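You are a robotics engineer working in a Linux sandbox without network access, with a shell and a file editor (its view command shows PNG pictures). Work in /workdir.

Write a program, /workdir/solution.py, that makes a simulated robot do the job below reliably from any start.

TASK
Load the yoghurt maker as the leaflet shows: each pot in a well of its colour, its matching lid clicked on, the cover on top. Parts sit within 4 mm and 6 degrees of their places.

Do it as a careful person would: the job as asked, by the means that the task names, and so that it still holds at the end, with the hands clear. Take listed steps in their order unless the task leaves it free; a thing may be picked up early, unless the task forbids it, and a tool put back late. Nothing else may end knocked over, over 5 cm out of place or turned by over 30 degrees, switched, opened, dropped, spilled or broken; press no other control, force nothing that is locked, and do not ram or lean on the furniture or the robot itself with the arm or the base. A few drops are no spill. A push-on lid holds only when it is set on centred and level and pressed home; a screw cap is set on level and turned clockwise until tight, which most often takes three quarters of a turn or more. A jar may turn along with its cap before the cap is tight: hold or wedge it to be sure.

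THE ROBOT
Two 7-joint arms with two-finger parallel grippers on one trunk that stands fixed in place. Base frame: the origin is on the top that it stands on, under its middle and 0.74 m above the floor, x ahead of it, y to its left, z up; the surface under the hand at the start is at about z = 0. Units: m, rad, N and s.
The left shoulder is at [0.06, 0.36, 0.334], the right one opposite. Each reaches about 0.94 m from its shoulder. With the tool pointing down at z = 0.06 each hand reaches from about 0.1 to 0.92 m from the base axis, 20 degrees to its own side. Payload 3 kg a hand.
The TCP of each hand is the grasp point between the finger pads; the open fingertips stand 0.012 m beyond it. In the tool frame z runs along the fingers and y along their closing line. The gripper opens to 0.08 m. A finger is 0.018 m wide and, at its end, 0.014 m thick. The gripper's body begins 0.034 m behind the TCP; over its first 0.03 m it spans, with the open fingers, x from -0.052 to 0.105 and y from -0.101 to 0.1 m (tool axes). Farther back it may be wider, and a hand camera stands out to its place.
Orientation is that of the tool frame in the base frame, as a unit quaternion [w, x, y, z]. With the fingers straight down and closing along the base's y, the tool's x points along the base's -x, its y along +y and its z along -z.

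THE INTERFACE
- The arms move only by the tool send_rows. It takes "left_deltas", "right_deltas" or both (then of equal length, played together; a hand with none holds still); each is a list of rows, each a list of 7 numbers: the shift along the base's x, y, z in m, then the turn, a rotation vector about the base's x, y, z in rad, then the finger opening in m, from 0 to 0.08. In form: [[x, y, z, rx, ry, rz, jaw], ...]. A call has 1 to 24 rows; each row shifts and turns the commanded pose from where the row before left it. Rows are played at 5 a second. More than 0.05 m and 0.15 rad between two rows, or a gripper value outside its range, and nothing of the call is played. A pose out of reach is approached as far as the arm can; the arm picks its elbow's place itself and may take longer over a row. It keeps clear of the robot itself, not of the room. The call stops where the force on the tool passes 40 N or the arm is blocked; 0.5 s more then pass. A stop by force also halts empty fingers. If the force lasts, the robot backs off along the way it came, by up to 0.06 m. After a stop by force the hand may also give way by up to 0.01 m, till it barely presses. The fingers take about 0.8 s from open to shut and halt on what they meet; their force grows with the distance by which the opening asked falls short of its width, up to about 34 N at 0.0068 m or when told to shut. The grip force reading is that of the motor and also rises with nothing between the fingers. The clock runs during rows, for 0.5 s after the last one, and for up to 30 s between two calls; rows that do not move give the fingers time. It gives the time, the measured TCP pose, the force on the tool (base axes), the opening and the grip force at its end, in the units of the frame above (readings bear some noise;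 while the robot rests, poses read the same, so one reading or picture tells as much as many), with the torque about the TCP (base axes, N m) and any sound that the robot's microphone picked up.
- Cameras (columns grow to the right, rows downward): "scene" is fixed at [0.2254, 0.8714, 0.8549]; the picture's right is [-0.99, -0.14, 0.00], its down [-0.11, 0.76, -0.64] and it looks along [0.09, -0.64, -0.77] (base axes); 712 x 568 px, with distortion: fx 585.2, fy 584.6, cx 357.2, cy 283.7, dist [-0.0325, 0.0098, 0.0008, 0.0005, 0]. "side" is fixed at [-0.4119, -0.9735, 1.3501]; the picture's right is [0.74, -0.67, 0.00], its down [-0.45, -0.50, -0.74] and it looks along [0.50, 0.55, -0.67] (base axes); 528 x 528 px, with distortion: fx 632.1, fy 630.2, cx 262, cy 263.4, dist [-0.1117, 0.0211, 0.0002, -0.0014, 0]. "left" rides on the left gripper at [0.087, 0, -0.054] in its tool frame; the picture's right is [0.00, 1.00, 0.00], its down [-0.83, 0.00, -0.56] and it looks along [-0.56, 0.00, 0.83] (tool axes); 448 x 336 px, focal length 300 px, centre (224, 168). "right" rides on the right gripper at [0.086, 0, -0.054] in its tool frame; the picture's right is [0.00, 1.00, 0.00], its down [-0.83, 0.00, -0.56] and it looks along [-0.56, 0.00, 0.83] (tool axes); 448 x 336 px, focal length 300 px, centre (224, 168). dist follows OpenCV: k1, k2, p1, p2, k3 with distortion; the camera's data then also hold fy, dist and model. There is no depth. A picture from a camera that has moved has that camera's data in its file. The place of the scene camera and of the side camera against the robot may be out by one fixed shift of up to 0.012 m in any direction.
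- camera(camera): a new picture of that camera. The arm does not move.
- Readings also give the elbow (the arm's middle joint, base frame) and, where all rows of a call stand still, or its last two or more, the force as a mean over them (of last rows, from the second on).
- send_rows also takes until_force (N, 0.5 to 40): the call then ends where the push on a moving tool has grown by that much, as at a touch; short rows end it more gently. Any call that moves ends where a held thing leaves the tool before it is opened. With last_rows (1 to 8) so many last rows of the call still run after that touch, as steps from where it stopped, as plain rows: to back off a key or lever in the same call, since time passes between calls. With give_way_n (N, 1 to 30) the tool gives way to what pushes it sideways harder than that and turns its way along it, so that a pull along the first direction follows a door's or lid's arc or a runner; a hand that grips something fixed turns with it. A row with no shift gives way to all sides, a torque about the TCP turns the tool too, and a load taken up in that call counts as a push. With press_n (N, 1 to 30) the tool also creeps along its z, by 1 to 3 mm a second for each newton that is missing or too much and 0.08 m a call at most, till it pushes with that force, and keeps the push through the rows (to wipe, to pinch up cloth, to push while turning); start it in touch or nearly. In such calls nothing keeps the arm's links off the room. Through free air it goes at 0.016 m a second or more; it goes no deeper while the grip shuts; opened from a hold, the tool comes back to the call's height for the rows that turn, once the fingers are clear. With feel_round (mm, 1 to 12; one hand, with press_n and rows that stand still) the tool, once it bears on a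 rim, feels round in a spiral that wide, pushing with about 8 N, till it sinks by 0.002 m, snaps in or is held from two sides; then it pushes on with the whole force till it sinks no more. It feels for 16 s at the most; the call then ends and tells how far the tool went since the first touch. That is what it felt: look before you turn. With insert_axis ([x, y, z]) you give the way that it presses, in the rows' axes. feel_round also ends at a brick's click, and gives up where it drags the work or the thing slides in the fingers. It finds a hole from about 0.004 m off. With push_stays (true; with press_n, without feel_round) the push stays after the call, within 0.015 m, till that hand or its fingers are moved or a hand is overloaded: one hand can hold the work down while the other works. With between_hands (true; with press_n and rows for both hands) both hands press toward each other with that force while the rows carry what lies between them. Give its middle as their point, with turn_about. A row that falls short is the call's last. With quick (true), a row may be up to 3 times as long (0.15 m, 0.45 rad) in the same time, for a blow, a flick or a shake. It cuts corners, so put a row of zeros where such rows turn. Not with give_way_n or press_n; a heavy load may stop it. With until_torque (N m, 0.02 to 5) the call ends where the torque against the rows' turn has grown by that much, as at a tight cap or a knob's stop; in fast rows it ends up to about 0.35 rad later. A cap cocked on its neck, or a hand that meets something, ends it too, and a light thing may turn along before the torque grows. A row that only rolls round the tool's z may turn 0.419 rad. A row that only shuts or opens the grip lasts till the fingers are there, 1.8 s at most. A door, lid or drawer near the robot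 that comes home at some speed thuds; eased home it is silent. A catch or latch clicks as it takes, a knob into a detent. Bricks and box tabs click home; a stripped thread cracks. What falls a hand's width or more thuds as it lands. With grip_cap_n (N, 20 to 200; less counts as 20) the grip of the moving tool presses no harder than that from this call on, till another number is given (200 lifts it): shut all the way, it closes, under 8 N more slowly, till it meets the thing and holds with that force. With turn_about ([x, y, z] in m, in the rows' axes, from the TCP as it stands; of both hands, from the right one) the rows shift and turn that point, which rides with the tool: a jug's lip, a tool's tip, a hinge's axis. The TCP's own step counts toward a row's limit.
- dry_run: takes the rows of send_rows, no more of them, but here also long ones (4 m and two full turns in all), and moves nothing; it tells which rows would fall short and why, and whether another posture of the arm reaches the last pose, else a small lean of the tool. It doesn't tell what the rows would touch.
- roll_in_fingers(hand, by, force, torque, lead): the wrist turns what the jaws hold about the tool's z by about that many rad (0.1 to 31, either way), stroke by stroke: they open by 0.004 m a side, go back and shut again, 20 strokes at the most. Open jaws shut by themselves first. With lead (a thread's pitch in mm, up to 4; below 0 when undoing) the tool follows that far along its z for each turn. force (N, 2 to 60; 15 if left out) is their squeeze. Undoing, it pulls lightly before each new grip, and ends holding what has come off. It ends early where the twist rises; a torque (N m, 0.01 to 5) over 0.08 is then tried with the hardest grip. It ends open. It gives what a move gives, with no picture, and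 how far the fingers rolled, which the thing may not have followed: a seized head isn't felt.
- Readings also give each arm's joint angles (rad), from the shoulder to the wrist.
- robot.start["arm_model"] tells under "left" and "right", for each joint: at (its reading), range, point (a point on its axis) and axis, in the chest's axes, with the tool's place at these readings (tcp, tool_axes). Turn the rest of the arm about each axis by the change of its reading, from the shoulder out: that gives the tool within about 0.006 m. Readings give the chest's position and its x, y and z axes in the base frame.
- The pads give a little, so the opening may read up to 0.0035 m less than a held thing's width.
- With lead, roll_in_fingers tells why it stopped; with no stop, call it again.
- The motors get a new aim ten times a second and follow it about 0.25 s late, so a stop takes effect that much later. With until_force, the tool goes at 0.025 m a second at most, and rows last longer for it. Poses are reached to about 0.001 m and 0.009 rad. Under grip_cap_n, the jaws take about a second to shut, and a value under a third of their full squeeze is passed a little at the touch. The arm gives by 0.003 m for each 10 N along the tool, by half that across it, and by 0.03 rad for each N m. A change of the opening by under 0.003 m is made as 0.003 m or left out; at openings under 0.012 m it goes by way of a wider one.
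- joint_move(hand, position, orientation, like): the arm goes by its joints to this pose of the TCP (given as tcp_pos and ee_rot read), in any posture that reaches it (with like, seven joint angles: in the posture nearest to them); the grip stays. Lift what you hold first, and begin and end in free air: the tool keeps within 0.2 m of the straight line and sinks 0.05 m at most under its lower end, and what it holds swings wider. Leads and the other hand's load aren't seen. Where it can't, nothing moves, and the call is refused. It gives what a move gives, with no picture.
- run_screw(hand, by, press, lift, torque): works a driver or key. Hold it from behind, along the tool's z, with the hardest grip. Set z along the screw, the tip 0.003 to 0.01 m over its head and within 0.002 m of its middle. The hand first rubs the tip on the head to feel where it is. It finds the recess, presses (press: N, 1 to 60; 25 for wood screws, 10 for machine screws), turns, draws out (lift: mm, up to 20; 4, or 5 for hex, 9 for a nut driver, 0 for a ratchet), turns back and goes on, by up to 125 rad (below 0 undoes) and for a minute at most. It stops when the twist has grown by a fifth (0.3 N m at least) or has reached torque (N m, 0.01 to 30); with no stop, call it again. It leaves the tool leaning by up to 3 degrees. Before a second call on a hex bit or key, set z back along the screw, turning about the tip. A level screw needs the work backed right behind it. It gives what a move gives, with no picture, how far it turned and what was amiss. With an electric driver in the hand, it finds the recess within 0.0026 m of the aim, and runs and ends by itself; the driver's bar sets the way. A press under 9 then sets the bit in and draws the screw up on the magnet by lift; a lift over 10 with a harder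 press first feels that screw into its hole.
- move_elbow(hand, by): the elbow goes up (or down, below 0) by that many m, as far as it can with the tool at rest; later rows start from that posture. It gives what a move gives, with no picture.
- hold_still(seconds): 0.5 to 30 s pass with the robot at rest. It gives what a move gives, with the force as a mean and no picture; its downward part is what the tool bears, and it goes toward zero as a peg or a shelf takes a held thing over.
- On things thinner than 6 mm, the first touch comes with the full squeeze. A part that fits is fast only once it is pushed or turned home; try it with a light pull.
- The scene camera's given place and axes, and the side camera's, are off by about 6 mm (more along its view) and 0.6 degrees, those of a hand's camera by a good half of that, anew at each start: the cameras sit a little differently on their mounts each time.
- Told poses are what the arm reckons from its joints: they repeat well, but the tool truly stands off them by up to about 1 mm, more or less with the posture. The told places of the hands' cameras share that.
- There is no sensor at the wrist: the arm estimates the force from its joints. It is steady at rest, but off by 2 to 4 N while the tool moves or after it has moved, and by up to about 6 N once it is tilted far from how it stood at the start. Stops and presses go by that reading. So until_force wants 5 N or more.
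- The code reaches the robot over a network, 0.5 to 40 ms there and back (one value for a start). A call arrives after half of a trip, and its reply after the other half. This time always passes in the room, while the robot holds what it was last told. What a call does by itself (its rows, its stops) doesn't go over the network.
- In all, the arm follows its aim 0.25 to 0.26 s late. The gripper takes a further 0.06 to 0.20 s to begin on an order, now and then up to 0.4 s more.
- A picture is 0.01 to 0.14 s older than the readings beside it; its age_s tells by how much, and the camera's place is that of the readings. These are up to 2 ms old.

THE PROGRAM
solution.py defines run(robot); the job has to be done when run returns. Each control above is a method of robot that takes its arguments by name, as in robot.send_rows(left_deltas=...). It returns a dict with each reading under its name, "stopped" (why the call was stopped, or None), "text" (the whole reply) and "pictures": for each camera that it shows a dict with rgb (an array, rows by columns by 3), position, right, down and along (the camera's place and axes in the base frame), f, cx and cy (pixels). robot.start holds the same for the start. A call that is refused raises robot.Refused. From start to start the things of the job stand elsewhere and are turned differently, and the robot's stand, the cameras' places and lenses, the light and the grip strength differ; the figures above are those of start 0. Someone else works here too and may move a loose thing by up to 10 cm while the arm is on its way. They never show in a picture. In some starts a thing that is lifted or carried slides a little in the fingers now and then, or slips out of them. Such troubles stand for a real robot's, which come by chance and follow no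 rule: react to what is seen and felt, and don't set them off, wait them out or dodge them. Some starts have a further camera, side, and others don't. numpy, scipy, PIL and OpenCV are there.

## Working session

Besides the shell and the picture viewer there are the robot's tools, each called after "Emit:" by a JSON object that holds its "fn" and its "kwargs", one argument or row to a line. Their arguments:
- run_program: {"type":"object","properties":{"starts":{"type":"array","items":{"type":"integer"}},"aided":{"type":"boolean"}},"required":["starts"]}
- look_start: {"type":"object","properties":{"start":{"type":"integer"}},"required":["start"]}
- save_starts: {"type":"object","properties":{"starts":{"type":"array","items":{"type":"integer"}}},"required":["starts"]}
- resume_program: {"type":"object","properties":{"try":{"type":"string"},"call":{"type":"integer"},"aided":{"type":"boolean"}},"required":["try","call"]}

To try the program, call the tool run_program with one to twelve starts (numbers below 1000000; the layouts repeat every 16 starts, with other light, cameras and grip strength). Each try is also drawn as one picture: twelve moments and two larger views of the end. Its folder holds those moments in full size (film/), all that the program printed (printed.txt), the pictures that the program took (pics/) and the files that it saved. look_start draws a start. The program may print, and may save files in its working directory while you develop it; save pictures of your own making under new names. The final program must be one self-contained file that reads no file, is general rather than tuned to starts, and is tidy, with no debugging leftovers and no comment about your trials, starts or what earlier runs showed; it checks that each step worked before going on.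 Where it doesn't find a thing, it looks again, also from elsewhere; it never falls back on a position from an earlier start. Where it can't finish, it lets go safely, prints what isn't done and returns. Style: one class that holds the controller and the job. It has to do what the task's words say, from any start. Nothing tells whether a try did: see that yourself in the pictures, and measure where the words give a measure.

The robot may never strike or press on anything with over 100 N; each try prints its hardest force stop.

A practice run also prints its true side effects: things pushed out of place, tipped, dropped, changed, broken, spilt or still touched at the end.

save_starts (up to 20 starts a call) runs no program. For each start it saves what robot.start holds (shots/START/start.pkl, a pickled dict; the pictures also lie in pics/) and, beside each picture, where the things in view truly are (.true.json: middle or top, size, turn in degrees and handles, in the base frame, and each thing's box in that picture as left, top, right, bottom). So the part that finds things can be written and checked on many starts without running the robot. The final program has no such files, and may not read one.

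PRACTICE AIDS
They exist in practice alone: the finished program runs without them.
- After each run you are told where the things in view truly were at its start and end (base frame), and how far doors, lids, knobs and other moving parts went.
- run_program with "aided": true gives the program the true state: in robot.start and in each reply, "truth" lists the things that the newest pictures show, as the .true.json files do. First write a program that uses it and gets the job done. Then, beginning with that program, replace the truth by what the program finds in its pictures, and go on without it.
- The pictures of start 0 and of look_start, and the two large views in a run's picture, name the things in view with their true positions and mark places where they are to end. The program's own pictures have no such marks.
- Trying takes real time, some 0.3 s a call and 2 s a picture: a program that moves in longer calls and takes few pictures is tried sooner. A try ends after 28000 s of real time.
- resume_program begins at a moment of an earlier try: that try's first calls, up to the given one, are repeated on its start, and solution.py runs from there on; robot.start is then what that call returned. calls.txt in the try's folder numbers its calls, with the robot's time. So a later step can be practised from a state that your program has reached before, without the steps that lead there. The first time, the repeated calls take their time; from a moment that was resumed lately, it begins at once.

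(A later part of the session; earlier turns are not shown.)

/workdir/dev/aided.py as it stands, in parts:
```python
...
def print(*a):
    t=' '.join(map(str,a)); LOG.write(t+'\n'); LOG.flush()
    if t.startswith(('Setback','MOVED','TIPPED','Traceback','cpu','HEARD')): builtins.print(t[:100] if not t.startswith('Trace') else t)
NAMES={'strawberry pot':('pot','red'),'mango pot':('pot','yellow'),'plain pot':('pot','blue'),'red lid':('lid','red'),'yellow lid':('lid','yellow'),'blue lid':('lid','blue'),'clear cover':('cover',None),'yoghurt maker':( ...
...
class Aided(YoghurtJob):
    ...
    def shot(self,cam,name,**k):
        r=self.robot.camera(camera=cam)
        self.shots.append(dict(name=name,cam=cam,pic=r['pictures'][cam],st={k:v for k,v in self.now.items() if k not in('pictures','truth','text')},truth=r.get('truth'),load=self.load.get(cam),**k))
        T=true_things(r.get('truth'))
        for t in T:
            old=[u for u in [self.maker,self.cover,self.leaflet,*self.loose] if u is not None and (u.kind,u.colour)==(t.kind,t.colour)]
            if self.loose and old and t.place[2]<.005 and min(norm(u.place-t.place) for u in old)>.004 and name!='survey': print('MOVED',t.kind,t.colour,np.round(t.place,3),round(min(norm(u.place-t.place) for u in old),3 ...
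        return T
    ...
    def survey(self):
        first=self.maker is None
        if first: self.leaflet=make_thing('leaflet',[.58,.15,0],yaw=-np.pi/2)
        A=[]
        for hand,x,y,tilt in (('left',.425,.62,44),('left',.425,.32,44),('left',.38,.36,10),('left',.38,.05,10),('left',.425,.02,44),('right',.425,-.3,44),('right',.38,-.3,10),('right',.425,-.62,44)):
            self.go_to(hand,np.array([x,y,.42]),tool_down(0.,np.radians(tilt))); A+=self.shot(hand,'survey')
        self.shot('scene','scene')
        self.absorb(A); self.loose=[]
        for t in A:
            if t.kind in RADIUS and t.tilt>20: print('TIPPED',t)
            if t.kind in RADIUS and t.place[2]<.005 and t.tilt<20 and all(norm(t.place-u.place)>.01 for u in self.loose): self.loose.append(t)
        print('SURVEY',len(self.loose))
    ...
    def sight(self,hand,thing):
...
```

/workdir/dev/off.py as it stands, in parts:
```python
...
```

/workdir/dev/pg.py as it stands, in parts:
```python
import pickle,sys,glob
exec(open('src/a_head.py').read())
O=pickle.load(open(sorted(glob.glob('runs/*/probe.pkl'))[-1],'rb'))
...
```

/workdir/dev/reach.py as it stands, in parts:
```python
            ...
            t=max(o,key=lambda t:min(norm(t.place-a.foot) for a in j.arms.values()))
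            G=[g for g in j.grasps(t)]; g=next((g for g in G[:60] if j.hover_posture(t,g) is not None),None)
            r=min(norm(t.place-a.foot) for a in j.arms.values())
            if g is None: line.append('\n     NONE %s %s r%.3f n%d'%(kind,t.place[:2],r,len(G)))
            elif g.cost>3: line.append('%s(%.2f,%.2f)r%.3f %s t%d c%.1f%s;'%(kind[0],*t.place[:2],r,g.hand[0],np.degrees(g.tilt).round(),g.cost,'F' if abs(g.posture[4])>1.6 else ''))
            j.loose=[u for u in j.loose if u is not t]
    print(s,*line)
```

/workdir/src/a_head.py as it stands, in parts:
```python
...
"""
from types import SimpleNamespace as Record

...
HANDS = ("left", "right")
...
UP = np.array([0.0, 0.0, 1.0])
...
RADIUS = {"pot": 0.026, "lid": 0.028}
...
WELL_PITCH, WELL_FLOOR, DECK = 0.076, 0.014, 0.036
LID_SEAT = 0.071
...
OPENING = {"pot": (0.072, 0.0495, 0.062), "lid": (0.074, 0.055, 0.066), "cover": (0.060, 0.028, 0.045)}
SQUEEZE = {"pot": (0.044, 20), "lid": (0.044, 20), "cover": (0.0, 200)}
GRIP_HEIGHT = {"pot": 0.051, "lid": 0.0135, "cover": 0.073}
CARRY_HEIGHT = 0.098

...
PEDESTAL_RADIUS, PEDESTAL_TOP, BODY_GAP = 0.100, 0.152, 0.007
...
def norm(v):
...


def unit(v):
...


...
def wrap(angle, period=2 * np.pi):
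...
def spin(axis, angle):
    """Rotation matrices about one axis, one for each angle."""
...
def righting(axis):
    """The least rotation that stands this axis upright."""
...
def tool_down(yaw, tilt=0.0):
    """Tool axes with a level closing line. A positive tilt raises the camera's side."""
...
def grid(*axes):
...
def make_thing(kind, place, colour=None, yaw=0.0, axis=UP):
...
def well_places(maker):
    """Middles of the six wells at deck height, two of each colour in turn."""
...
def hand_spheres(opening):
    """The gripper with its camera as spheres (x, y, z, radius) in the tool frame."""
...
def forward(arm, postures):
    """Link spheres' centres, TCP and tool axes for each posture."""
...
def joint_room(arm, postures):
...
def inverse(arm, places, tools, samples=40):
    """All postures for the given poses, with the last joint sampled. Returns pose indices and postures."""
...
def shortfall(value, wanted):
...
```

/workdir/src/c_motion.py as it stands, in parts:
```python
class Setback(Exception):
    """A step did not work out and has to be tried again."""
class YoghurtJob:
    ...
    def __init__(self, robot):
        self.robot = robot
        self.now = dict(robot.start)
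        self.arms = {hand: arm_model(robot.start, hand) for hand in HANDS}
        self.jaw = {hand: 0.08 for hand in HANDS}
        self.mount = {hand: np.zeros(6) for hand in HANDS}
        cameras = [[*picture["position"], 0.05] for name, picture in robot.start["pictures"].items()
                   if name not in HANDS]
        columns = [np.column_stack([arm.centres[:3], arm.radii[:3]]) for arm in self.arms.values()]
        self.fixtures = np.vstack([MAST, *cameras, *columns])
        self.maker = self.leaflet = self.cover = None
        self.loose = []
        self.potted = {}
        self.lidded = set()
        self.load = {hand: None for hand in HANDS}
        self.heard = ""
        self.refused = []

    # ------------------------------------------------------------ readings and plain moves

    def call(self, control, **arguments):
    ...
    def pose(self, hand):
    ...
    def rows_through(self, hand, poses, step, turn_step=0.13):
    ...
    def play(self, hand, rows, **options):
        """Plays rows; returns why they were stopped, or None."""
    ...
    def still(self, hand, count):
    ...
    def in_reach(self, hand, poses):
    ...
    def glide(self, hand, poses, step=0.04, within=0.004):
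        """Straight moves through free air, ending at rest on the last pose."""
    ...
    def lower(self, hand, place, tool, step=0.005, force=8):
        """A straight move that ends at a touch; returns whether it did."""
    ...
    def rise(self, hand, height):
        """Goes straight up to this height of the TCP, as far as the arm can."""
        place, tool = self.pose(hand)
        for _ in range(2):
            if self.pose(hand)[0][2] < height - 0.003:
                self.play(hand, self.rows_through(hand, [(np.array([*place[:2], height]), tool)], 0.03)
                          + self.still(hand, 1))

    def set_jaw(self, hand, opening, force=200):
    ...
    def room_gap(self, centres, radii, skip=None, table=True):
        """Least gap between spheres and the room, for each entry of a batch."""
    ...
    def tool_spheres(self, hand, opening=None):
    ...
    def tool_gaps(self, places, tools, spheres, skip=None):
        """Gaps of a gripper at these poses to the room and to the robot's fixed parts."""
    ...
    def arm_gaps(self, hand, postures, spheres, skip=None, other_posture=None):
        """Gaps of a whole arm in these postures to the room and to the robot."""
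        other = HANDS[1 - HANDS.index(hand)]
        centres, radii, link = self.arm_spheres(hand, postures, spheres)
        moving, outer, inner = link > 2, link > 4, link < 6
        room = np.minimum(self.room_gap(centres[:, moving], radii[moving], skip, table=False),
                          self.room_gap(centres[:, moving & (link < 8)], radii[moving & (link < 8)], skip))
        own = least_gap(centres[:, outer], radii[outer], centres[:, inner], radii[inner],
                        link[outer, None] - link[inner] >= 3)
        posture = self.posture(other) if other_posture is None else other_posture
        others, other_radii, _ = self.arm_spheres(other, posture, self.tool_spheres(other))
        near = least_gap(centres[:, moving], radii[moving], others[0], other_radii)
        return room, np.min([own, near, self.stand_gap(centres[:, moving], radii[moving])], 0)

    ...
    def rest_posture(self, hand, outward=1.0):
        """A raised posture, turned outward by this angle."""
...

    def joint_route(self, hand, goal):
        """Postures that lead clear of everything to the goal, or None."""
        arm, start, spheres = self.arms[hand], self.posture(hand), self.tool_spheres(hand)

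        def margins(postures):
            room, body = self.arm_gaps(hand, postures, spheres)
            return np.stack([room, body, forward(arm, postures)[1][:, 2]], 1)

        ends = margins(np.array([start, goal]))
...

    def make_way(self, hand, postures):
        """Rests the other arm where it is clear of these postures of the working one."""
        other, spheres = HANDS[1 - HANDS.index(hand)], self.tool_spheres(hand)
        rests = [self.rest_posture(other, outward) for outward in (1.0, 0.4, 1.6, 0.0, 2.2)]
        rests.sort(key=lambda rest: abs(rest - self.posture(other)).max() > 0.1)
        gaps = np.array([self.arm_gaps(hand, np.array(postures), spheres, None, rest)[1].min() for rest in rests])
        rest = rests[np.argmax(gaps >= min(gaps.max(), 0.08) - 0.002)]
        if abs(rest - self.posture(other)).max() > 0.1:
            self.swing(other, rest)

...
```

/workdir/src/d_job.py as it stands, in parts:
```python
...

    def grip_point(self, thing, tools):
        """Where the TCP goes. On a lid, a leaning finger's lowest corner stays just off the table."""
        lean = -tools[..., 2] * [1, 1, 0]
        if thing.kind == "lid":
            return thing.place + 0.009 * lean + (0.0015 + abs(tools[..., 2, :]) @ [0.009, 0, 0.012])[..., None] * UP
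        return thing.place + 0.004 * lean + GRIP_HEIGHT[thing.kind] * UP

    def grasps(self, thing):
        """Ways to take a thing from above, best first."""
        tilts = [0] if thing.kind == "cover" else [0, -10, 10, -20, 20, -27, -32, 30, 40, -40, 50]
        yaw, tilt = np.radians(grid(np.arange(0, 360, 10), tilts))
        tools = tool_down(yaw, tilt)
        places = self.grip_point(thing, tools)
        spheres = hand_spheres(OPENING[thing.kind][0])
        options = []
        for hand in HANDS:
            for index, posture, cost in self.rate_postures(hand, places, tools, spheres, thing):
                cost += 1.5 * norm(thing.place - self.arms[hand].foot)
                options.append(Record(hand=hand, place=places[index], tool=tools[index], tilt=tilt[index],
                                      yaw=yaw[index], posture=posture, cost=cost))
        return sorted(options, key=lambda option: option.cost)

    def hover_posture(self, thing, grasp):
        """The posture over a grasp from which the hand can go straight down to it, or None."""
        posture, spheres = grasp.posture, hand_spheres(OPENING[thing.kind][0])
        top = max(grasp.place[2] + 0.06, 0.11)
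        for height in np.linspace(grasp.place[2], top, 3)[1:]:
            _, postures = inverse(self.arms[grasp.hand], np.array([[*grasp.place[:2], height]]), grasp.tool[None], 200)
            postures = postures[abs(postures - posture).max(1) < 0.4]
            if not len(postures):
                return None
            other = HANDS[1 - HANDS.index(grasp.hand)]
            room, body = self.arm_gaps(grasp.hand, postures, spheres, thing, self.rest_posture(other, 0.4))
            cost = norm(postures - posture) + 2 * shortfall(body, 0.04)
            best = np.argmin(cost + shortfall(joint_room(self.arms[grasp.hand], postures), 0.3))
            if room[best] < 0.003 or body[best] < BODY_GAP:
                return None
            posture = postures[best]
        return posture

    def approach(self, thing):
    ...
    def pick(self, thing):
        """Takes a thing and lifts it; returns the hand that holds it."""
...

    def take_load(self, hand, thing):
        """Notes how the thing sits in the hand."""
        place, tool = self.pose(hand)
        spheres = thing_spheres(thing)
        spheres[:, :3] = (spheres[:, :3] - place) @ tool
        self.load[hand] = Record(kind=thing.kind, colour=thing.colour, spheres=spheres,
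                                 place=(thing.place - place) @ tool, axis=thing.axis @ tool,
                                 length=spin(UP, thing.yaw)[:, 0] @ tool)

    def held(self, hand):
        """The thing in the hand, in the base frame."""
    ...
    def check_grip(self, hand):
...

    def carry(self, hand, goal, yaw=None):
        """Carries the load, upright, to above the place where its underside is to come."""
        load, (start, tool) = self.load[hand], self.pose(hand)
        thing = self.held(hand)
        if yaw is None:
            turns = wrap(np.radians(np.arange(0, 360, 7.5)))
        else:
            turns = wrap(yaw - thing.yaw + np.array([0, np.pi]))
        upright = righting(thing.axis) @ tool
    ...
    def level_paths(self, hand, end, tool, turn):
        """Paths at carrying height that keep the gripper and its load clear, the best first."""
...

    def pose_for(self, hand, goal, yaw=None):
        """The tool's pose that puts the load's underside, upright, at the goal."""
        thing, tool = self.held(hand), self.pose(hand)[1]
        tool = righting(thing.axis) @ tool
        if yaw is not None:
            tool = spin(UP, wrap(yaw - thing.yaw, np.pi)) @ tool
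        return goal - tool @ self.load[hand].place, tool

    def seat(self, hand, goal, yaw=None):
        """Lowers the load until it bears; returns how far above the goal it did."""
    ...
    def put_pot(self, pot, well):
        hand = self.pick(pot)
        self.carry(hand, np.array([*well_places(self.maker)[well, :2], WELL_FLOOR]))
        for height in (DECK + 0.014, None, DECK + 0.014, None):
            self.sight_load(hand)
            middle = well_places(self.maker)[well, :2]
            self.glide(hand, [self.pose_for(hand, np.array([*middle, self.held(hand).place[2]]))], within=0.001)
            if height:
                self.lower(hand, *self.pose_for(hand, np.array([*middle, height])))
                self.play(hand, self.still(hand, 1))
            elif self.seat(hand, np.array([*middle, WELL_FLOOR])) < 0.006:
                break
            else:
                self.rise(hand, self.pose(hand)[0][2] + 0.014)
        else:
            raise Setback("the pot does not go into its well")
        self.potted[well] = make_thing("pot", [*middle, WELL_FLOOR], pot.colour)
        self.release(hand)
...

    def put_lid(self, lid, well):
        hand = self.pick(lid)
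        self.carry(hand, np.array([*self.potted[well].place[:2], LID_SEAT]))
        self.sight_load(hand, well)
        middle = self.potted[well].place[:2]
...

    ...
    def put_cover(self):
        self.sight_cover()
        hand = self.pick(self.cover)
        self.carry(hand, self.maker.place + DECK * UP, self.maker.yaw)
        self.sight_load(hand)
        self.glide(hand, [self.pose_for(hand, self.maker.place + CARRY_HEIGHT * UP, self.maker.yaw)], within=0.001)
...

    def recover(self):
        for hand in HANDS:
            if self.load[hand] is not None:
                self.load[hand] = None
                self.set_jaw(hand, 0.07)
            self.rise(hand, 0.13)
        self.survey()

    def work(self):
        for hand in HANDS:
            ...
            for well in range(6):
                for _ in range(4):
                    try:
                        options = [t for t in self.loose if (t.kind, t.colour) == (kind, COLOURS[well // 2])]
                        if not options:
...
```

```bash
cd /workdir && python3 - <<'EOF'
p='src/c_motion.py'; s=open(p).read()
a=s.index("    def joint_route"); b=s.index("    def make_way")
s=s[:a]+'''    def joint_routes(self, hand, goal):
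        """Yields lists of postures that lead clear of everything to the goal."""
        arm, start, spheres = self.arms[hand], self.posture(hand), self.tool_spheres(hand)
        ample = np.array([0.035, 0.025, 0.16])

        def margins(postures):
            room, body = self.arm_gaps(hand, postures, spheres)
            return np.stack([room, body, forward(arm, postures)[1][:, 2]], 1)

        ends = margins(np.array([start, goal]))

        def is_clear(route):
            for first, second in zip(route, route[1:]):
                postures = np.linspace(first, second, int(abs(second - first).max() / 0.05) + 2)
                away = abs(postures[:, None] - np.array([start, goal])).max(2)
                wanted = np.minimum(ample, (ends - 0.004 + 0.03 * away[..., None]).min(1))
                if (margins(postures[::4]) < wanted[::4]).any() or (margins(postures) < wanted).any():
                    return False
            return True

        if is_clear([start, goal]):
            yield [goal]
        rest = self.rest_posture(hand, 0.0)
        for attempt in range(400):
            spread = 0.15 + attempt / 500
            vias = []
            for share in [0.5] if attempt % 2 == 0 else [0.1, 0.9]:
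                via = start + share * (goal - start)
                via += self.random.uniform(0, spread) * (rest - via) * [0, 1, 1, 1, 1, 1, 0]
                via += self.random.normal(0, 0.6 * spread, 7)
                vias.append(np.clip(via, arm.limits[:, 0] + 0.15, arm.limits[:, 1] - 0.15))
            if (margins(np.array(vias)) > ample).all() and is_clear([start, *vias, goal]):
                yield [*vias, goal]

    def joint_step(self, hand, posture):
        """One joint move; returns whether the robot took it."""
        _, places, tools = forward(self.arms[hand], posture)
        x, y, z, w = Rotation.from_matrix(tools[0]).as_quat().tolist()
        try:
            reply = self.call("joint_move", hand=hand, position=places[0].tolist(), orientation=[w, x, y, z],
                              like=posture.tolist())
        except self.robot.Refused as refusal:
            print("REFUSED", refusal, places[0].round(3), posture.round(2), np.round(self.arm_gaps(hand, posture, self.tool_spheres(hand)), 3).ravel())
            return False
        if reply["stopped"]:
            raise Setback("a joint move was stopped")
        return True

    def swing(self, hand, goal):
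        """Goes to a posture in short joint moves along a clear route."""
        for attempt in range(4):
            routes = list(islice(self.joint_routes(hand, goal), 2 if attempt else 1))
            if not routes:
                break
            corners = [self.posture(hand)] + routes[-1]
            steps = [posture for first, second in zip(corners, corners[1:])
                     for posture in np.linspace(first, second, int(abs(second - first).max() / 0.9) + 2)[1:]]
            if all(self.joint_step(hand, posture) for posture in steps):
                return
        raise Setback("no clear way for the %s arm" % hand)

    def pose_costs(self, places, tools, spheres, skip=None):
        """How awkward these poses are for the gripper alone; infinite where it does not fit."""
        room, body = self.tool_gaps(places, tools, spheres, skip)
        cost = 3 * np.arccos(np.clip(-tools[:, 2, 2], -1, 1)) + 5 * shortfall(room, 0.02) + 5 * shortfall(body, 0.03)
        return np.where((room > 0.002) & (body > BODY_GAP), cost, np.inf)

    def rate_postures(self, hand, places, tools, spheres, skip=None, costs=None):
        """Workable postures for these poses, best first, as (pose index, posture, cost)."""
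        arm, other = self.arms[hand], HANDS[1 - HANDS.index(hand)]
        if costs is None:
            costs = self.pose_costs(places, tools, spheres, skip)
        order = np.argsort(costs)[:np.isfinite(costs).sum()]
        rated = []
        for first in range(0, len(order), 100):
            batch = order[first:first + 100]
            if len(rated) > 200 and costs[batch[0]] > rated[0][2]:
                break
            index, postures = inverse(arm, places[batch], tools[batch])
            ease = (costs[batch[index]] + 4 * shortfall(joint_room(arm, postures), 0.35)
                    + 2.0 * (abs(postures[:, 4]) > 1.6) + abs(postures) @ [0.15, 0, 0.35, 0, 0.35, 0, 0.15])
            best = np.argsort(ease)
            best = np.append(best[:200], best[200::max(len(best) // 200, 1)])
            if len(best):
                room, body = self.arm_gaps(hand, postures[best], spheres[:1], skip, self.rest_posture(other, 0.4))
                own = self.arm_gaps(hand, postures[best], spheres, skip, self.rest_posture(other, 0.4))[1]
                cost = ease[best] + 4 * shortfall(room, 0.04) + 6 * shortfall(own, 0.04)
                valid = (room > 0.002) & (own > BODY_GAP)
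                rated += zip(batch[index[best]][valid], postures[best][valid], cost[valid])
                rated.sort(key=lambda entry: entry[2])
        return rated

'''+s[b:]
s=s.replace('''                room, body = self.arm_gaps(hand, postures[best], spheres[:1], skip, self.rest_posture(other, 0.4))
                own = self.arm_gaps(hand, postures[best], spheres, skip, self.rest_posture(other, 0.4))[1]
                cost = ease[best] + 4 * shortfall(room, 0.04) + 6 * shortfall(own, 0.04)
                valid = (room > 0.002) & (own > BODY_GAP)
''','''                room, body = self.arm_gaps(hand, postures[best], spheres, skip, self.rest_posture(other, 0.4))
                cost = ease[best] + 3 * shortfall(room, 0.02) + 5 * shortfall(body, 0.04)
                valid = (room > 0.002) & (body > BODY_GAP)
''')
s=s.replace('''        room = np.minimum(self.room_gap(centres[:, moving], radii[moving], skip, table=False),
                          self.room_gap(centres[:, moving & (link < 8)], radii[moving & (link < 8)], skip))
''','''        links = moving & (link < 8)
        room = np.minimum(self.room_gap(centres[:, link == 8], radii[link == 8], skip, table=False),
                          self.room_gap(centres[:, links], radii[links] + 0.01))
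''')
s=s.replace('''        self.refused = []
''','''        self.refused = []
        self.random = np.random.default_rng(0)
''')
open(p,'w').write(s)
p='src/a_head.py'; s=open(p).read()
s=s.replace("from types import","from itertools import islice\nfrom types import")
open(p,'w').write(s)

p='src/d_job.py'; s=open(p).read()
a=s.index("    def grip_point"); b=s.index("    def take_load")
s=s[:a]+'''    def grip_point(self, thing, tools):
        """Where the TCP goes. On a lid, a leaning finger's lowest corner stays just off the table."""
        lean = -tools[..., 2] * [1, 1, 0]
        if thing.kind == "lid":
            return thing.place + 0.016 * lean + (0.0015 + abs(tools[..., 2, :]) @ [0.009, 0, 0.012])[..., None] * UP
        return thing.place + 0.010 * lean + GRIP_HEIGHT[thing.kind] * UP

    def grasps(self, thing):
        """Ways to take a thing, best first. The hand comes from above, or partly along its own lean."""
        tilts = [0] if thing.kind == "cover" else [0, -10, 10, -20, 20, -26, -30, -33, 30, 40, -40, -48, 46, 50, 56, 63]
        yaw, tilt, slant = grid(np.radians(np.arange(0, 360, 7.5)), np.radians(tilts), [0, 1])
        yaw, tilt, slant = [values[(slant == 0) | (abs(tilt) > 0.3)] for values in (yaw, tilt, slant)]
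        tools, spheres = tool_down(yaw, tilt), hand_spheres(OPENING[thing.kind][0])
        places = self.grip_point(thing, tools)
        rises = HOVER[thing.kind] * unit(UP - 2 * slant[:, None] * tools[..., 2])
        costs = np.max([self.pose_costs(places + share * rises, tools, spheres, thing) for share in (0, 0.5, 1)], 0)
        options = []
        for hand in HANDS:
            far = 1.5 * norm(thing.place - self.arms[hand].foot)
            for index, posture, cost in self.rate_postures(hand, places + rises, tools, spheres, thing, costs + far):
                options.append(Record(hand=hand, place=places[index], tool=tools[index], rise=rises[index],
                                      tilt=tilt[index], yaw=yaw[index], posture=posture, cost=cost))
        return sorted(options, key=lambda option: option.cost)

    def low_posture(self, thing, grasp):
        """The posture in which the arm ends a grasp's descent, or None if it is not clear."""
        arm, other = self.arms[grasp.hand], HANDS[1 - HANDS.index(grasp.hand)]
        _, postures = inverse(arm, grasp.place[None], grasp.tool[None], 120)
        postures = postures[np.argsort(norm(postures - grasp.posture))[:5]]
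        if len(postures):
            room, body = self.arm_gaps(grasp.hand, postures, hand_spheres(OPENING[thing.kind][0]), thing,
                                       self.rest_posture(other, 0.4))
            if abs(postures[0] - grasp.posture).max() < 0.8 and room.min() > 0 and body.max() > BODY_GAP:
                return postures[0]
        return None

    def approach(self, thing):
        """Brings a hand over the thing and returns a grasp that the arm can make from there."""
        known = len(self.refused)
        for grasp in self.grasps(thing):
            if any(grasp.hand == old.hand and norm(grasp.place - old.place) < 0.02
                   and abs(grasp.posture - old.posture).max() < 0.3 for old in self.refused):
                continue
            low = self.low_posture(thing, grasp)
            if low is None:
                continue
            self.make_way(grasp.hand, [grasp.posture, low])
            self.set_jaw(grasp.hand, OPENING[thing.kind][0])
            try:
                self.swing(grasp.hand, grasp.posture)
                if self.in_reach(grasp.hand, [(grasp.place, grasp.tool)]):
                    return grasp
            except Setback as setback:
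                print("Approach:", setback, grasp.hand, np.degrees([grasp.yaw, grasp.tilt]).round(), round(grasp.cost, 2))
            self.refused.append(grasp)
            if len(self.refused) == known + 10:
                break
        raise Setback("no way to reach the %s" % thing.kind)

    def grip(self, thing):
        """Closes a hand on a thing where it stands; returns the grasp."""
        grasp = self.approach(thing)
        hand, planned = grasp.hand, thing.place.copy()
        self.play(hand, self.still(hand, 1))
        self.sight(hand, thing)
        if norm(thing.place - planned) > 0.012:
            raise Setback("the %s has been moved" % thing.kind)
        place = self.grip_point(thing, grasp.tool)
        if self.tool_gaps(place[None], grasp.tool[None], self.tool_spheres(hand), thing)[0][0] < 0:
            raise Setback("something is in the fingers' way")
        self.glide(hand, [(place + grasp.rise, grasp.tool)])
        self.lower(hand, place, grasp.tool)
        if norm(self.pose(hand)[0] - place) > 0.004:
            self.refused.append(grasp)
            self.play(hand, self.rows_through(hand, [(place + grasp.rise, grasp.tool)], 0.02))
            raise Setback("the hand did not get down to the %s" % thing.kind)
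        self.set_jaw(hand, *SQUEEZE[thing.kind])
        self.take_load(hand, thing)
        self.cover = None if thing is self.cover else self.cover
        self.loose = [other for other in self.loose if other is not thing]
        self.check_grip(hand)
        return grasp

    def fetch(self, thing, goal, yaw=None):
        """Brings a thing to above the goal and returns the hand that holds it.

        A thing that can be had only in an awkward grasp is first set down in the open and taken anew.
        """
        for _ in range(4):
            grasp = self.grip(thing)
            hand = grasp.hand
            if abs(grasp.tilt) < 0.4 and self.carry(hand, [goal], yaw):
                return hand
            if thing.kind == "cover" or not self.set_aside(hand):
                self.refused.append(grasp)
                self.put_back(hand, grasp.rise)
            thing = self.cover if thing.kind == "cover" else self.loose[-1]
        raise Setback("no way to carry the %s" % thing.kind)

'''+s[b:]
a=s.index("    def carry"); b=s.index("    def pose_for")
s=s[:a]+'''    def level_paths(self, hand, start, end, tool, turn):
        """Level paths that keep the gripper and its load clear, the best first."""
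        spheres, middle, foot = self.tool_spheres(hand), (start + end) / 2, self.arms[hand].foot
        vias = [middle] + [np.array([x, y, end[2]]) for x in (0.3, 0.37, 0.44) for y in (start[1], middle[1])]
        vias += [foot + end[2] * UP + 0.34 * unit((point - foot) * [1, 1, 0]) for point in (start, middle)]
        share = np.linspace(0, 1, 31)
        paths = []
        for via in vias:
            lengths = np.cumsum([0, norm(via - start), norm(end - via)]) + [0, 1e-6, 2e-6]
            places = np.stack([np.interp(share * lengths[2], lengths, axis) for axis in zip(start, via, end)], 1)
            for late in (0.0, 0.4):
                tools = spin(UP, turn * np.clip((share - late) / (1 - late), 0, 1)) @ tool
                room, body = self.tool_gaps(places, tools, spheres)
                if room.min() > min(0.008, room[0] - 0.002) and body.min() > min(0.015, body[0] - 0.002):
                    cost = lengths[2] + 0.1 * late + shortfall(body, 0.08).mean() + shortfall(room, 0.03).mean()
                    paths.append((cost, list(zip(places[::3], tools[::3]))))
        return [poses for _, poses in sorted(paths, key=lambda path: path[0])]

    def ways(self, hand, goal, yaw, height):
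        """Yields ways to carry the load to the goal: poses at this height, then the pose at the goal."""
        load, thing, posture = self.load[hand], self.held(hand), self.posture(hand)
        turns = wrap(np.radians(np.arange(0, 360, 7.5)) if yaw is None else yaw - thing.yaw + np.array([0, np.pi]))
        upright = righting(thing.axis) @ self.pose(hand)[1]
        start = np.array([*thing.place[:2], height]) - upright @ load.place
        tools = spin(UP, turns) @ upright
        places = goal - tools @ load.place
        rated = self.rate_postures(hand, places, tools, hand_spheres(OPENING[load.kind][2]))
        tried = []
        for index, end, _ in sorted(rated, key=lambda entry: entry[2] + 0.4 * abs(entry[1] - posture)[2::2].sum()):
            turn = turns[index]
            if len(tried) == 4 or any(abs(wrap(turn - old)) < 0.4 for old in tried):
                continue
            if not tried:
                self.make_way(hand, [posture, end])
            tried.append(turn)
            for way_round in [turn] + [turn - 2 * np.pi * np.sign(turn)] * int(abs(turn) > 1.5):
                above = places[index] + (height - goal[2]) * UP
                for poses in self.level_paths(hand, start, above, upright, way_round)[:4:3]:
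                    yield poses + [(places[index], tools[index])]

    def carry(self, hand, goals, yaw=None, heights=(CARRY_HEIGHT,), tries=12):
        """Lifts the load and carries it to above the first goal that it can; returns whether it did."""
        for goal in goals:
            for height in heights:
                for poses in islice(self.ways(hand, goal, yaw, height), tries):
                    if self.in_reach(hand, poses):
                        self.glide(hand, poses[:1], step=0.025)
                        self.check_grip(hand)
                        self.glide(hand, poses[1:-1])
                        self.check_grip(hand)
                        return True
        return False

    def open_spots(self, thing):
        """Free places on the table where a hand can come from straight above, the nearest first."""
        x, y = grid(np.arange(0.2, 0.49, 0.02), np.arange(-0.7, 0.71, 0.02))
        spots = np.stack([x, y, 0 * x], 1)[abs(y) < max(0.45, abs(thing.place[1]))]
        room = self.room_gap(spots[:, None] + 0.02 * UP, RADIUS[thing.kind], table=False)
        base = np.minimum(*[norm(spots - arm.foot) for arm in self.arms.values()])
        cost = norm(spots - thing.place) + 0.5 * shortfall(room, 0.06) + 2 * np.maximum(0.34 - base, 0)
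        chosen = []
        for index in np.argsort(cost):
            if room[index] > 0.02 and all(norm(spots[index] - spot) > 0.05 for spot in chosen) and len(chosen) < 10:
                chosen.append(spots[index])
        return chosen

    def set_aside(self, hand):
        """Sets the load down in the open, carried as low as it can be; returns whether it did."""
        if not self.carry(hand, self.open_spots(self.held(hand)), None, (0.012, 0.028, CARRY_HEIGHT), 2):
            return False
        self.seat(hand, self.held(hand).place * [1, 1, 0])
        self.put_back(hand, (0.125 - self.pose(hand)[0][2]) * UP)
        return True

    def put_back(self, hand, rise):
        """Lets go of a load that stands on the table."""
        thing, (place, tool) = self.held(hand), self.pose(hand)
        thing = make_thing(thing.kind, thing.place * [1, 1, 0], thing.colour, thing.yaw)
        self.load[hand] = None
        self.set_jaw(hand, OPENING[thing.kind][0])
        self.play(hand, self.rows_through(hand, [(place + rise, tool)], 0.02) + self.still(hand, 1))
        if thing.kind == "cover":
            self.cover = thing
        else:
            self.loose.append(thing)

'''+s[b:]
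s=s.replace('''        hand = self.pick(pot)
        self.carry(hand, np.array([*well_places(self.maker)[well, :2], WELL_FLOOR]))
''','''        hand = self.fetch(pot, np.array([*well_places(self.maker)[well, :2], WELL_FLOOR]))
''').replace('''        hand = self.pick(lid)
        self.carry(hand, np.array([*self.potted[well].place[:2], LID_SEAT]))
''','''        hand = self.fetch(lid, np.array([*self.potted[well].place[:2], LID_SEAT]))
''').replace('''        hand = self.pick(self.cover)
        self.carry(hand, self.maker.place + DECK * UP, self.maker.yaw)
''','''        hand = self.fetch(self.cover, self.maker.place + DECK * UP, self.maker.yaw)
''')
s=s.replace('''            if self.load[hand] is not None:
                self.load[hand] = None
''','''            if self.load[hand] is not None:
                print("Setback with load", self.now[hand + "_gripper_width"], self.pose(hand)[0])
                self.shot(hand, "lost")
                if abs(self.now[hand + "_gripper_width"] - OPENING[self.load[hand].kind][1]) < 0.003:
                    self.lower(hand, *self.pose_for(hand, self.held(hand).place * [1, 1, 0]))
                self.load[hand] = None
''')
s=s.replace('''                for _ in range(4):
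                    try:
                        options''','''                for _ in range(2):
                    if kind == "lid" and well not in self.potted:
                        break
                    try:
                        options''')
open(p,'w').write(s)
p='src/a_head.py'; s=open(p).read()
s=s.replace("CARRY_HEIGHT = 0.098","HOVER = {\"pot\": 0.065, \"lid\": 0.09, \"cover\": 0.06}\nCARRY_HEIGHT = 0.098")
open(p,'w').write(s)
s=open('dev/reach.py').read()
s=s.replace("j.hover_posture(t,g)","j.low_posture(t,g)").replace("g.cost>3","g.cost>3.5").replace("    print(s,*line)","    print(s,*line,'cpu%.0f'%time.process_time())").replace("G[:60]","G")
open('dev/reach.py','w').write(s)
p='dev/aided.py'; s=open(p).read()
s=s.replace("r['time'],name)","self.now['time'],name)").replace("'MOVED','TIPPED',","'MOVED','REFUSED',").replace("print('TIPPED',t)","print('TIPPED',t.kind,t.colour,t.place,t.tilt)").replace("t[:100] if","t[:160] if")
open(p,'w').write(s)
EOF
python3 dev/reach.py
```

```text
0 p(0.19,0.38)r0.128 l t63 c3.5; cpu4
1 cpu7
2 p(0.13,0.25)r0.131 l t56 c3.7; cpu10
3 cpu14
4 cpu17
5 p(0.16,0.49)r0.158 l t56 c3.9; cpu21
6 cpu25
7 l(0.09,-0.48)r0.127 r t50 c8.2; cpu27
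8 cpu31
9 l(0.16,-0.28)r0.128 l t-30 c6.8; cpu34
10 p(0.18,0.31)r0.135 l t50 c6.2; l(0.19,-0.42)r0.141 r t46 c5.5; cpu37
11 p(0.10,0.24)r0.130 l t56 c3.6; cpu40
12 p(0.17,0.46)r0.151 l t46 c4.2; p(0.14,0.25)r0.134 r t-40 c3.6; cpu44
13 l(0.15,-0.25)r0.145 l t-20 c4.9; cpu47
14 cpu51
15 p(0.18,0.41)r0.127 l t63 c3.6; cpu54
```

```bash
cd /workdir && cat src/a_head.py src/c_motion.py src/d_job.py dev/aided.py > solution.py; python3 -c "import ast;ast.parse(open('solution.py').read())"
```

```text
(no output)
```

Emit:
{"fn": "run_program", "kwargs": {
  "starts": [2,7,9,10,12,15],
  "aided": true
}}

```text
start 2: the program ran to its end; ended at 624 s after 471 calls; force stops 0; side effects: none; picture: runs/011_start2/film.png
truly, at the start (base frame, m): yoghurt maker middle [0.315, 0.104, 0.022], turned -88.0 degrees; strawberry pot middle [0.122, 0.059, 0.033], turned -3.0 degrees; strawberry pot middle [0.315, 0.418, 0.033], turned 155.0 degrees; mango pot middle [0.401, 0.411, 0.033], turned -145.0 degrees; mango pot middle [0.134, 0.252, 0.033], turned -14.0 degrees; plain pot middle [0.099, 0.536, 0.033], turned -110.0 degrees; plain pot middle [0.324, 0.309, 0.033], turned -156.0 degrees; clear cover middle [0.585, -0.112, 0.04], turned -178.0 degrees; red lid middle [0.273, -0.215, 0.006], turned -176.0 degrees; red lid middle [0.164, -0.065, 0.006], turned -121.0 degrees; yellow lid middle [0.196, -0.302, 0.006], turned -122.0 degrees; yellow lid middle [0.316, -0.121, 0.006], turned 152.0 degrees; blue lid middle [0.07, -0.187, 0.006], turned 0.0 degrees; blue lid middle [0.388, -0.269, 0.006], turned 47.0 degrees; leaflet middle [0.592, 0.274, 0.133], turned -83.0 degrees
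truly, at the end (base frame, m): yoghurt maker middle [0.315, 0.104, 0.022], turned -88.0 degrees; strawberry pot middle [0.275, 0.178, 0.047], turned -26.0 degrees; strawberry pot middle [0.351, 0.182, 0.047], turned 155.0 degrees; mango pot middle [0.277, 0.103, 0.047], turned 155.0 degrees; mango pot middle [0.354, 0.105, 0.047], turned -96.0 degrees; plain pot middle [0.357, 0.029, 0.047], turned 122.0 degrees; plain pot middle [0.28, 0.026, 0.047], turned -163.0 degrees; clear cover middle [0.315, 0.105, 0.076], turned -88.0 degrees; red lid middle [0.351, 0.182, 0.078], turned -123.0 degrees; red lid middle [0.275, 0.178, 0.077], turned 22.0 degrees; yellow lid middle [0.354, 0.105, 0.077], turned -99.0 degrees; yellow lid middle [0.277, 0.103, 0.077], turned 145.0 degrees; blue lid middle [0.357, 0.029, 0.077], turned 52.0 degrees; blue lid middle [0.28, 0.026, 0.077], turned 62.0 degrees
cpu 9.312995641

start 7: the program ran to its end; ended at 670 s after 513 calls; force stops 0; side effects: none; picture: runs/011_start7/film.png
truly, at the start (base frame, m): yoghurt maker middle [0.33, -0.121, 0.022], turned -89.0 degrees; strawberry pot middle [0.367, 0.116, 0.033], turned 146.0 degrees; strawberry pot middle [0.169, 0.114, 0.033], turned 68.0 degrees; mango pot middle [0.342, 0.203, 0.033], turned 24.0 degrees; mango pot middle [0.282, 0.29, 0.033], turned 163.0 degrees; plain pot middle [0.369, 0.338, 0.033], turned 39.0 degrees; plain pot middle [0.125, 0.026, 0.033], turned 3.0 degrees; clear cover middle [0.581, -0.409, 0.04], turned 116.0 degrees; red lid middle [0.235, -0.406, 0.006], turned 63.0 degrees; red lid middle [0.136, -0.07, 0.006], turned 69.0 degrees; yellow lid middle [0.137, -0.181, 0.006], turned 102.0 degrees; yellow lid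 middle [0.091, -0.483, 0.006], turned -65.0 degrees; blue lid middle [0.502, -0.193, 0.006], turned -161.0 degrees; blue lid middle [0.031, -0.202, 0.006], turned -6.0 degrees; leaflet middle [0.614, 0.09, 0.133], turned -79.0 degrees
truly, at the end (base frame, m): yoghurt maker middle [0.33, -0.121, 0.022], turned -89.0 degrees; strawberry pot middle [0.291, -0.046, 0.047], turned 116.0 degrees; strawberry pot middle [0.367, -0.044, 0.047], turned 32.0 degrees; mango pot middle [0.293, -0.123, 0.047], turned 9.0 degrees; mango pot middle [0.369, -0.119, 0.047], turned 117.0 degrees; plain pot middle [0.369, -0.197, 0.047], turned 9.0 degrees; plain pot middle [0.294, -0.198, 0.047], turned -155.0 degrees; clear cover middle [0.33, -0.121, 0.076], turned 91.0 degrees; red lid middle [0.367, -0.044, 0.077], turned 20.0 degrees; red lid middle [0.291, -0.046, 0.077], turned 107.0 degrees; yellow lid middle [0.293, -0.123, 0.077], turned 132.0 degrees; yellow lid middle [0.369, -0.119, 0.077], turned -3.0 degrees; blue lid middle [0.294, -0.198, 0.077], turned 161.0 degrees; blue lid middle [0.369, -0.197, 0.077], turned 62.0 degrees
Setback: lid 2 a move was stopped
Setback with load 0.0453 [ 0.2077 -0.154   0.1117]
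MOVED lid yellow [ 0.174 -0.168  0.   ] 0.326 398.9 lost
MOVED lid yellow [ 0.174 -0.168  0.   ] 0.326 434.6 scene
cpu 8.777264847

start 9: the program ran to its end; ended at 608 s after 461 calls; force stops 1, the hardest at 40 N; side effects: none; picture: runs/011_start9/film.png
truly, at the start (base frame, m): yoghurt maker middle [0.32, 0.0, 0.022], turned -90.0 degrees; strawberry pot middle [0.195, 0.24, 0.033], turned -102.0 degrees; strawberry pot middle [0.135, -0.009, 0.033], turned 102.0 degrees; mango pot middle [0.325, 0.23, 0.033], turned -127.0 degrees; mango pot middle [0.427, 0.195, 0.033], turned -119.0 degrees; plain pot middle [0.127, 0.153, 0.033], turned -24.0 degrees; plain pot middle [0.257, 0.333, 0.033], turned -57.0 degrees; clear cover middle [0.566, -0.376, 0.04], turned -156.0 degrees; red lid middle [0.159, -0.279, 0.006], turned 3.0 degrees; red lid middle [0.351, -0.208, 0.006], turned -115.0 degrees; yellow lid middle [0.114, -0.108, 0.006], turned -62.0 degrees; yellow lid middle [0.241, -0.21, 0.006], turned -104.0 degrees; blue lid middle [0.269, -0.519, 0.006], turned 54.0 degrees; blue lid middle [0.353, -0.357, 0.006], turned -151.0 degrees; leaflet middle [0.591, 0.213, 0.133], turned -95.0 degrees
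truly, at the end (base frame, m): yoghurt maker middle [0.32, 0.0, 0.022], turned -90.0 degrees; strawberry pot middle [0.359, 0.076, 0.047], turned -171.0 degrees; strawberry pot middle [0.283, 0.076, 0.047], turned 109.0 degrees; mango pot middle [0.358, -0.001, 0.047], turned -142.0 degrees; mango pot middle [0.283, 0.0, 0.047], turned -164.0 degrees; plain pot middle [0.283, -0.076, 0.047], turned -54.0 degrees; plain pot middle [0.359, -0.075, 0.047], turned -87.0 degrees; clear cover middle [0.321, 0.0, 0.076], turned -90.0 degrees; red lid middle [0.359, 0.076, 0.077], turned 7.0 degrees; red lid middle [0.283, 0.076, 0.077], turned -115.0 degrees; yellow lid middle [0.283, 0.0, 0.077], turned -24.0 degrees; yellow lid middle [0.358, -0.001, 0.077], turned -81.0 degrees; blue lid middle [0.359, -0.075, 0.077], turned 160.0 degrees; blue lid middle [0.283, -0.076, 0.077], turned -143.0 degrees
cpu 9.63965516

start 10: the program ran to its end; ended at 654 s after 481 calls; force stops 1, the hardest at 40 N; side effects: none; picture: runs/011_start10/film.png
truly, at the start (base frame, m): yoghurt maker middle [0.23, -0.014, 0.022], turned 171.0 degrees; strawberry pot middle [0.289, 0.232, 0.033], turned 43.0 degrees; strawberry pot middle [0.185, 0.309, 0.033], turned 77.0 degrees; mango pot middle [0.406, 0.447, 0.033], turned -53.0 degrees; mango pot middle [0.168, 0.22, 0.033], turned 74.0 degrees; plain pot middle [0.396, 0.255, 0.033], turned -101.0 degrees; plain pot middle [0.31, 0.34, 0.033], turned -107.0 degrees; clear cover middle [0.615, -0.297, 0.04], turned 112.0 degrees; red lid middle [0.187, -0.421, 0.006], turned -81.0 degrees; red lid middle [0.358, -0.22, 0.006], turned -71.0 degrees; yellow lid middle [0.261, -0.275, 0.006], turned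 140.0 degrees; yellow lid middle [0.402, -0.331, 0.006], turned -177.0 degrees; blue lid middle [0.395, -0.448, 0.006], turned -144.0 degrees; blue lid middle [0.113, -0.177, 0.006], turned -17.0 degrees; leaflet middle [0.58, 0.206, 0.133], turned -88.0 degrees
truly, at the end (base frame, m): yoghurt maker middle [0.23, -0.014, 0.022], turned 171.0 degrees; strawberry pot middle [0.311, 0.011, 0.047], turned 28.0 degrees; strawberry pot middle [0.299, -0.064, 0.047], turned 43.0 degrees; mango pot middle [0.236, 0.024, 0.047], turned -136.0 degrees; mango pot middle [0.225, -0.051, 0.047], turned 157.0 degrees; plain pot middle [0.161, 0.036, 0.047], turned -116.0 degrees; plain pot middle [0.148, -0.04, 0.047], turned -83.0 degrees; clear cover middle [0.23, -0.013, 0.076], turned 171.0 degrees; red lid middle [0.299, -0.064, 0.077], turned 39.0 degrees; red lid middle [0.311, 0.011, 0.077], turned -63.0 degrees; yellow lid middle [0.225, -0.051, 0.077], turned 177.0 degrees; yellow lid middle [0.237, 0.023, 0.078], turned -177.0 degrees; blue lid middle [0.161, 0.036, 0.077], turned -62.0 degrees; blue lid middle [0.148, -0.04, 0.077], turned 73.0 degrees
cpu 9.842744497

start 12: the program ran to its end; ended at 749 s after 607 calls; force stops 0; side effects: none; picture: runs/011_start12/film.png
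truly, at the start (base frame, m): yoghurt maker middle [0.342, 0.195, 0.022], turned 92.0 degrees; strawberry pot middle [0.366, 0.554, 0.033], turned -151.0 degrees; strawberry pot middle [0.171, 0.462, 0.033], turned -12.0 degrees; mango pot middle [0.141, 0.253, 0.033], turned -55.0 degrees; mango pot middle [0.299, 0.413, 0.033], turned 126.0 degrees; plain pot middle [0.099, 0.557, 0.033], turned 111.0 degrees; plain pot middle [0.432, 0.411, 0.033], turned -115.0 degrees; clear cover middle [0.599, -0.114, 0.04], turned 173.0 degrees; red lid middle [0.065, -0.121, 0.006], turned -88.0 degrees; red lid middle [0.142, 0.15, 0.006], turned 32.0 degrees; yellow lid middle [0.138, 0.049, 0.006], turned -3.0 degrees; yellow lid middle [0.383, -0.228, 0.006], turned 173.0 degrees; blue lid middle [0.192, -0.155, 0.006], turned 126.0 degrees; blue lid middle [0.323, -0.028, 0.006], turned -144.0 degrees; leaflet middle [0.611, 0.264, 0.133], turned -92.0 degrees
truly, at the end (base frame, m): yoghurt maker middle [0.342, 0.195, 0.022], turned 91.0 degrees; strawberry pot middle [0.484, 0.506, 0.026], turned 28.0 degrees; strawberry pot middle [0.382, 0.12, 0.047], turned -4.0 degrees; mango pot middle [0.304, 0.195, 0.047], turned 53.0 degrees; mango pot middle [0.38, 0.197, 0.047], turned 72.0 degrees; plain pot middle [0.303, 0.271, 0.047], turned 65.0 degrees; plain pot middle [0.378, 0.273, 0.047], turned 179.0 degrees; clear cover middle [0.342, 0.195, 0.076], turned -89.0 degrees; red lid middle [0.382, 0.12, 0.077], turned -13.0 degrees; red lid middle [0.142, 0.15, 0.006], turned 32.0 degrees; yellow lid middle [0.304, 0.195, 0.077], turned -32.0 degrees; yellow lid middle [0.38, 0.197, 0.077], turned -126.0 degrees; blue lid middle [0.303, 0.271, 0.077], turned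 81.0 degrees; blue lid middle [0.378, 0.273, 0.077], turned -136.0 degrees
HEARD thud 90.0
Setback: pot 0 a move was stopped
Setback with load 0.0438 [0.3702 0.4743 0.1486]
MOVED pot red [ 0.425  0.481 -0.007] 0.255 90.0 lost
MOVED pot blue [0.441 0.398 0.   ] 0.016 90.0 lost
MOVED pot red [ 0.419  0.478 -0.007] 0.249 120.8 scene
MOVED pot blue [0.441 0.398 0.   ] 0.016 120.8 scene
MOVED pot red [ 0.419  0.478 -0.007] 0.249 132.9 hover
MOVED pot red [ 0.484  0.506 -0.007] 0.114 153.6 hover
Setback: pot 1 not found
Setback: pot 1 not found
Setback: pot 2 a move was stopped
Setback with load 0.0438 [0.343  0.442  0.1414]
MOVED pot yellow [0.343 0.442 0.   ] 0.277 277.8 lost
MOVED pot yellow [0.343 0.442 0.   ] 0.277 308.0 scene
cpu 11.843410826

start 15: the program ran to its end; ended at 619 s after 491 calls; force stops 0; side effects: none; picture: runs/011_start15/film.png
truly, at the start (base frame, m): yoghurt maker middle [0.35, 0.026, 0.022], turned -86.0 degrees; strawberry pot middle [0.182, 0.15, 0.033], turned 140.0 degrees; strawberry pot middle [0.339, 0.272, 0.033], turned -5.0 degrees; mango pot middle [0.237, 0.348, 0.033], turned 91.0 degrees; mango pot middle [0.389, 0.367, 0.033], turned -74.0 degrees; plain pot middle [0.178, 0.407, 0.033], turned 180.0 degrees; plain pot middle [0.421, 0.265, 0.033], turned 60.0 degrees; clear cover middle [0.59, -0.292, 0.04], turned -48.0 degrees; red lid middle [0.239, -0.422, 0.006], turned -166.0 degrees; red lid middle [0.136, 0.032, 0.006], turned -125.0 degrees; yellow lid middle [0.106, -0.073, 0.006], turned 64.0 degrees; yellow lid middle [0.347, -0.511, 0.006], turned -51.0 degrees; blue lid middle [0.032, -0.17, 0.006], turned 169.0 degrees; blue lid middle [0.336, -0.242, 0.006], turned 71.0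 degrees; leaflet middle [0.582, 0.219, 0.133], turned -91.0 degrees
truly, at the end (base frame, m): yoghurt maker middle [0.35, 0.026, 0.022], turned -86.0 degrees; strawberry pot middle [0.382, 0.105, 0.047], turned 119.0 degrees; strawberry pot middle [0.306, 0.101, 0.047], turned -13.0 degrees; mango pot middle [0.387, 0.028, 0.047], turned 129.0 degrees; mango pot middle [0.313, 0.023, 0.047], turned -81.0 degrees; plain pot middle [0.455, 0.388, 0.026], turned -99.0 degrees; plain pot middle [0.317, -0.053, 0.047], turned 22.0 degrees; clear cover middle [0.35, 0.026, 0.076], turned -86.0 degrees; red lid middle [0.382, 0.105, 0.077], turned -106.0 degrees; red lid middle [0.306, 0.101, 0.077], turned -155.0 degrees; yellow lid middle [0.387, 0.028, 0.077], turned 122.0 degrees; yellow lid middle [0.313, 0.023, 0.077], turned 31.0 degrees; blue lid middle [0.032, -0.17, 0.006], turned 169.0 degrees; blue lid middle [0.317, -0.053, 0.077], turned 80.0 degrees
Setback: pot 5 a move was stopped
Setback with load 0.044 [0.4012 0.3994 0.1487]
Setback: pot 5 not found
cpu 8.470074532
```

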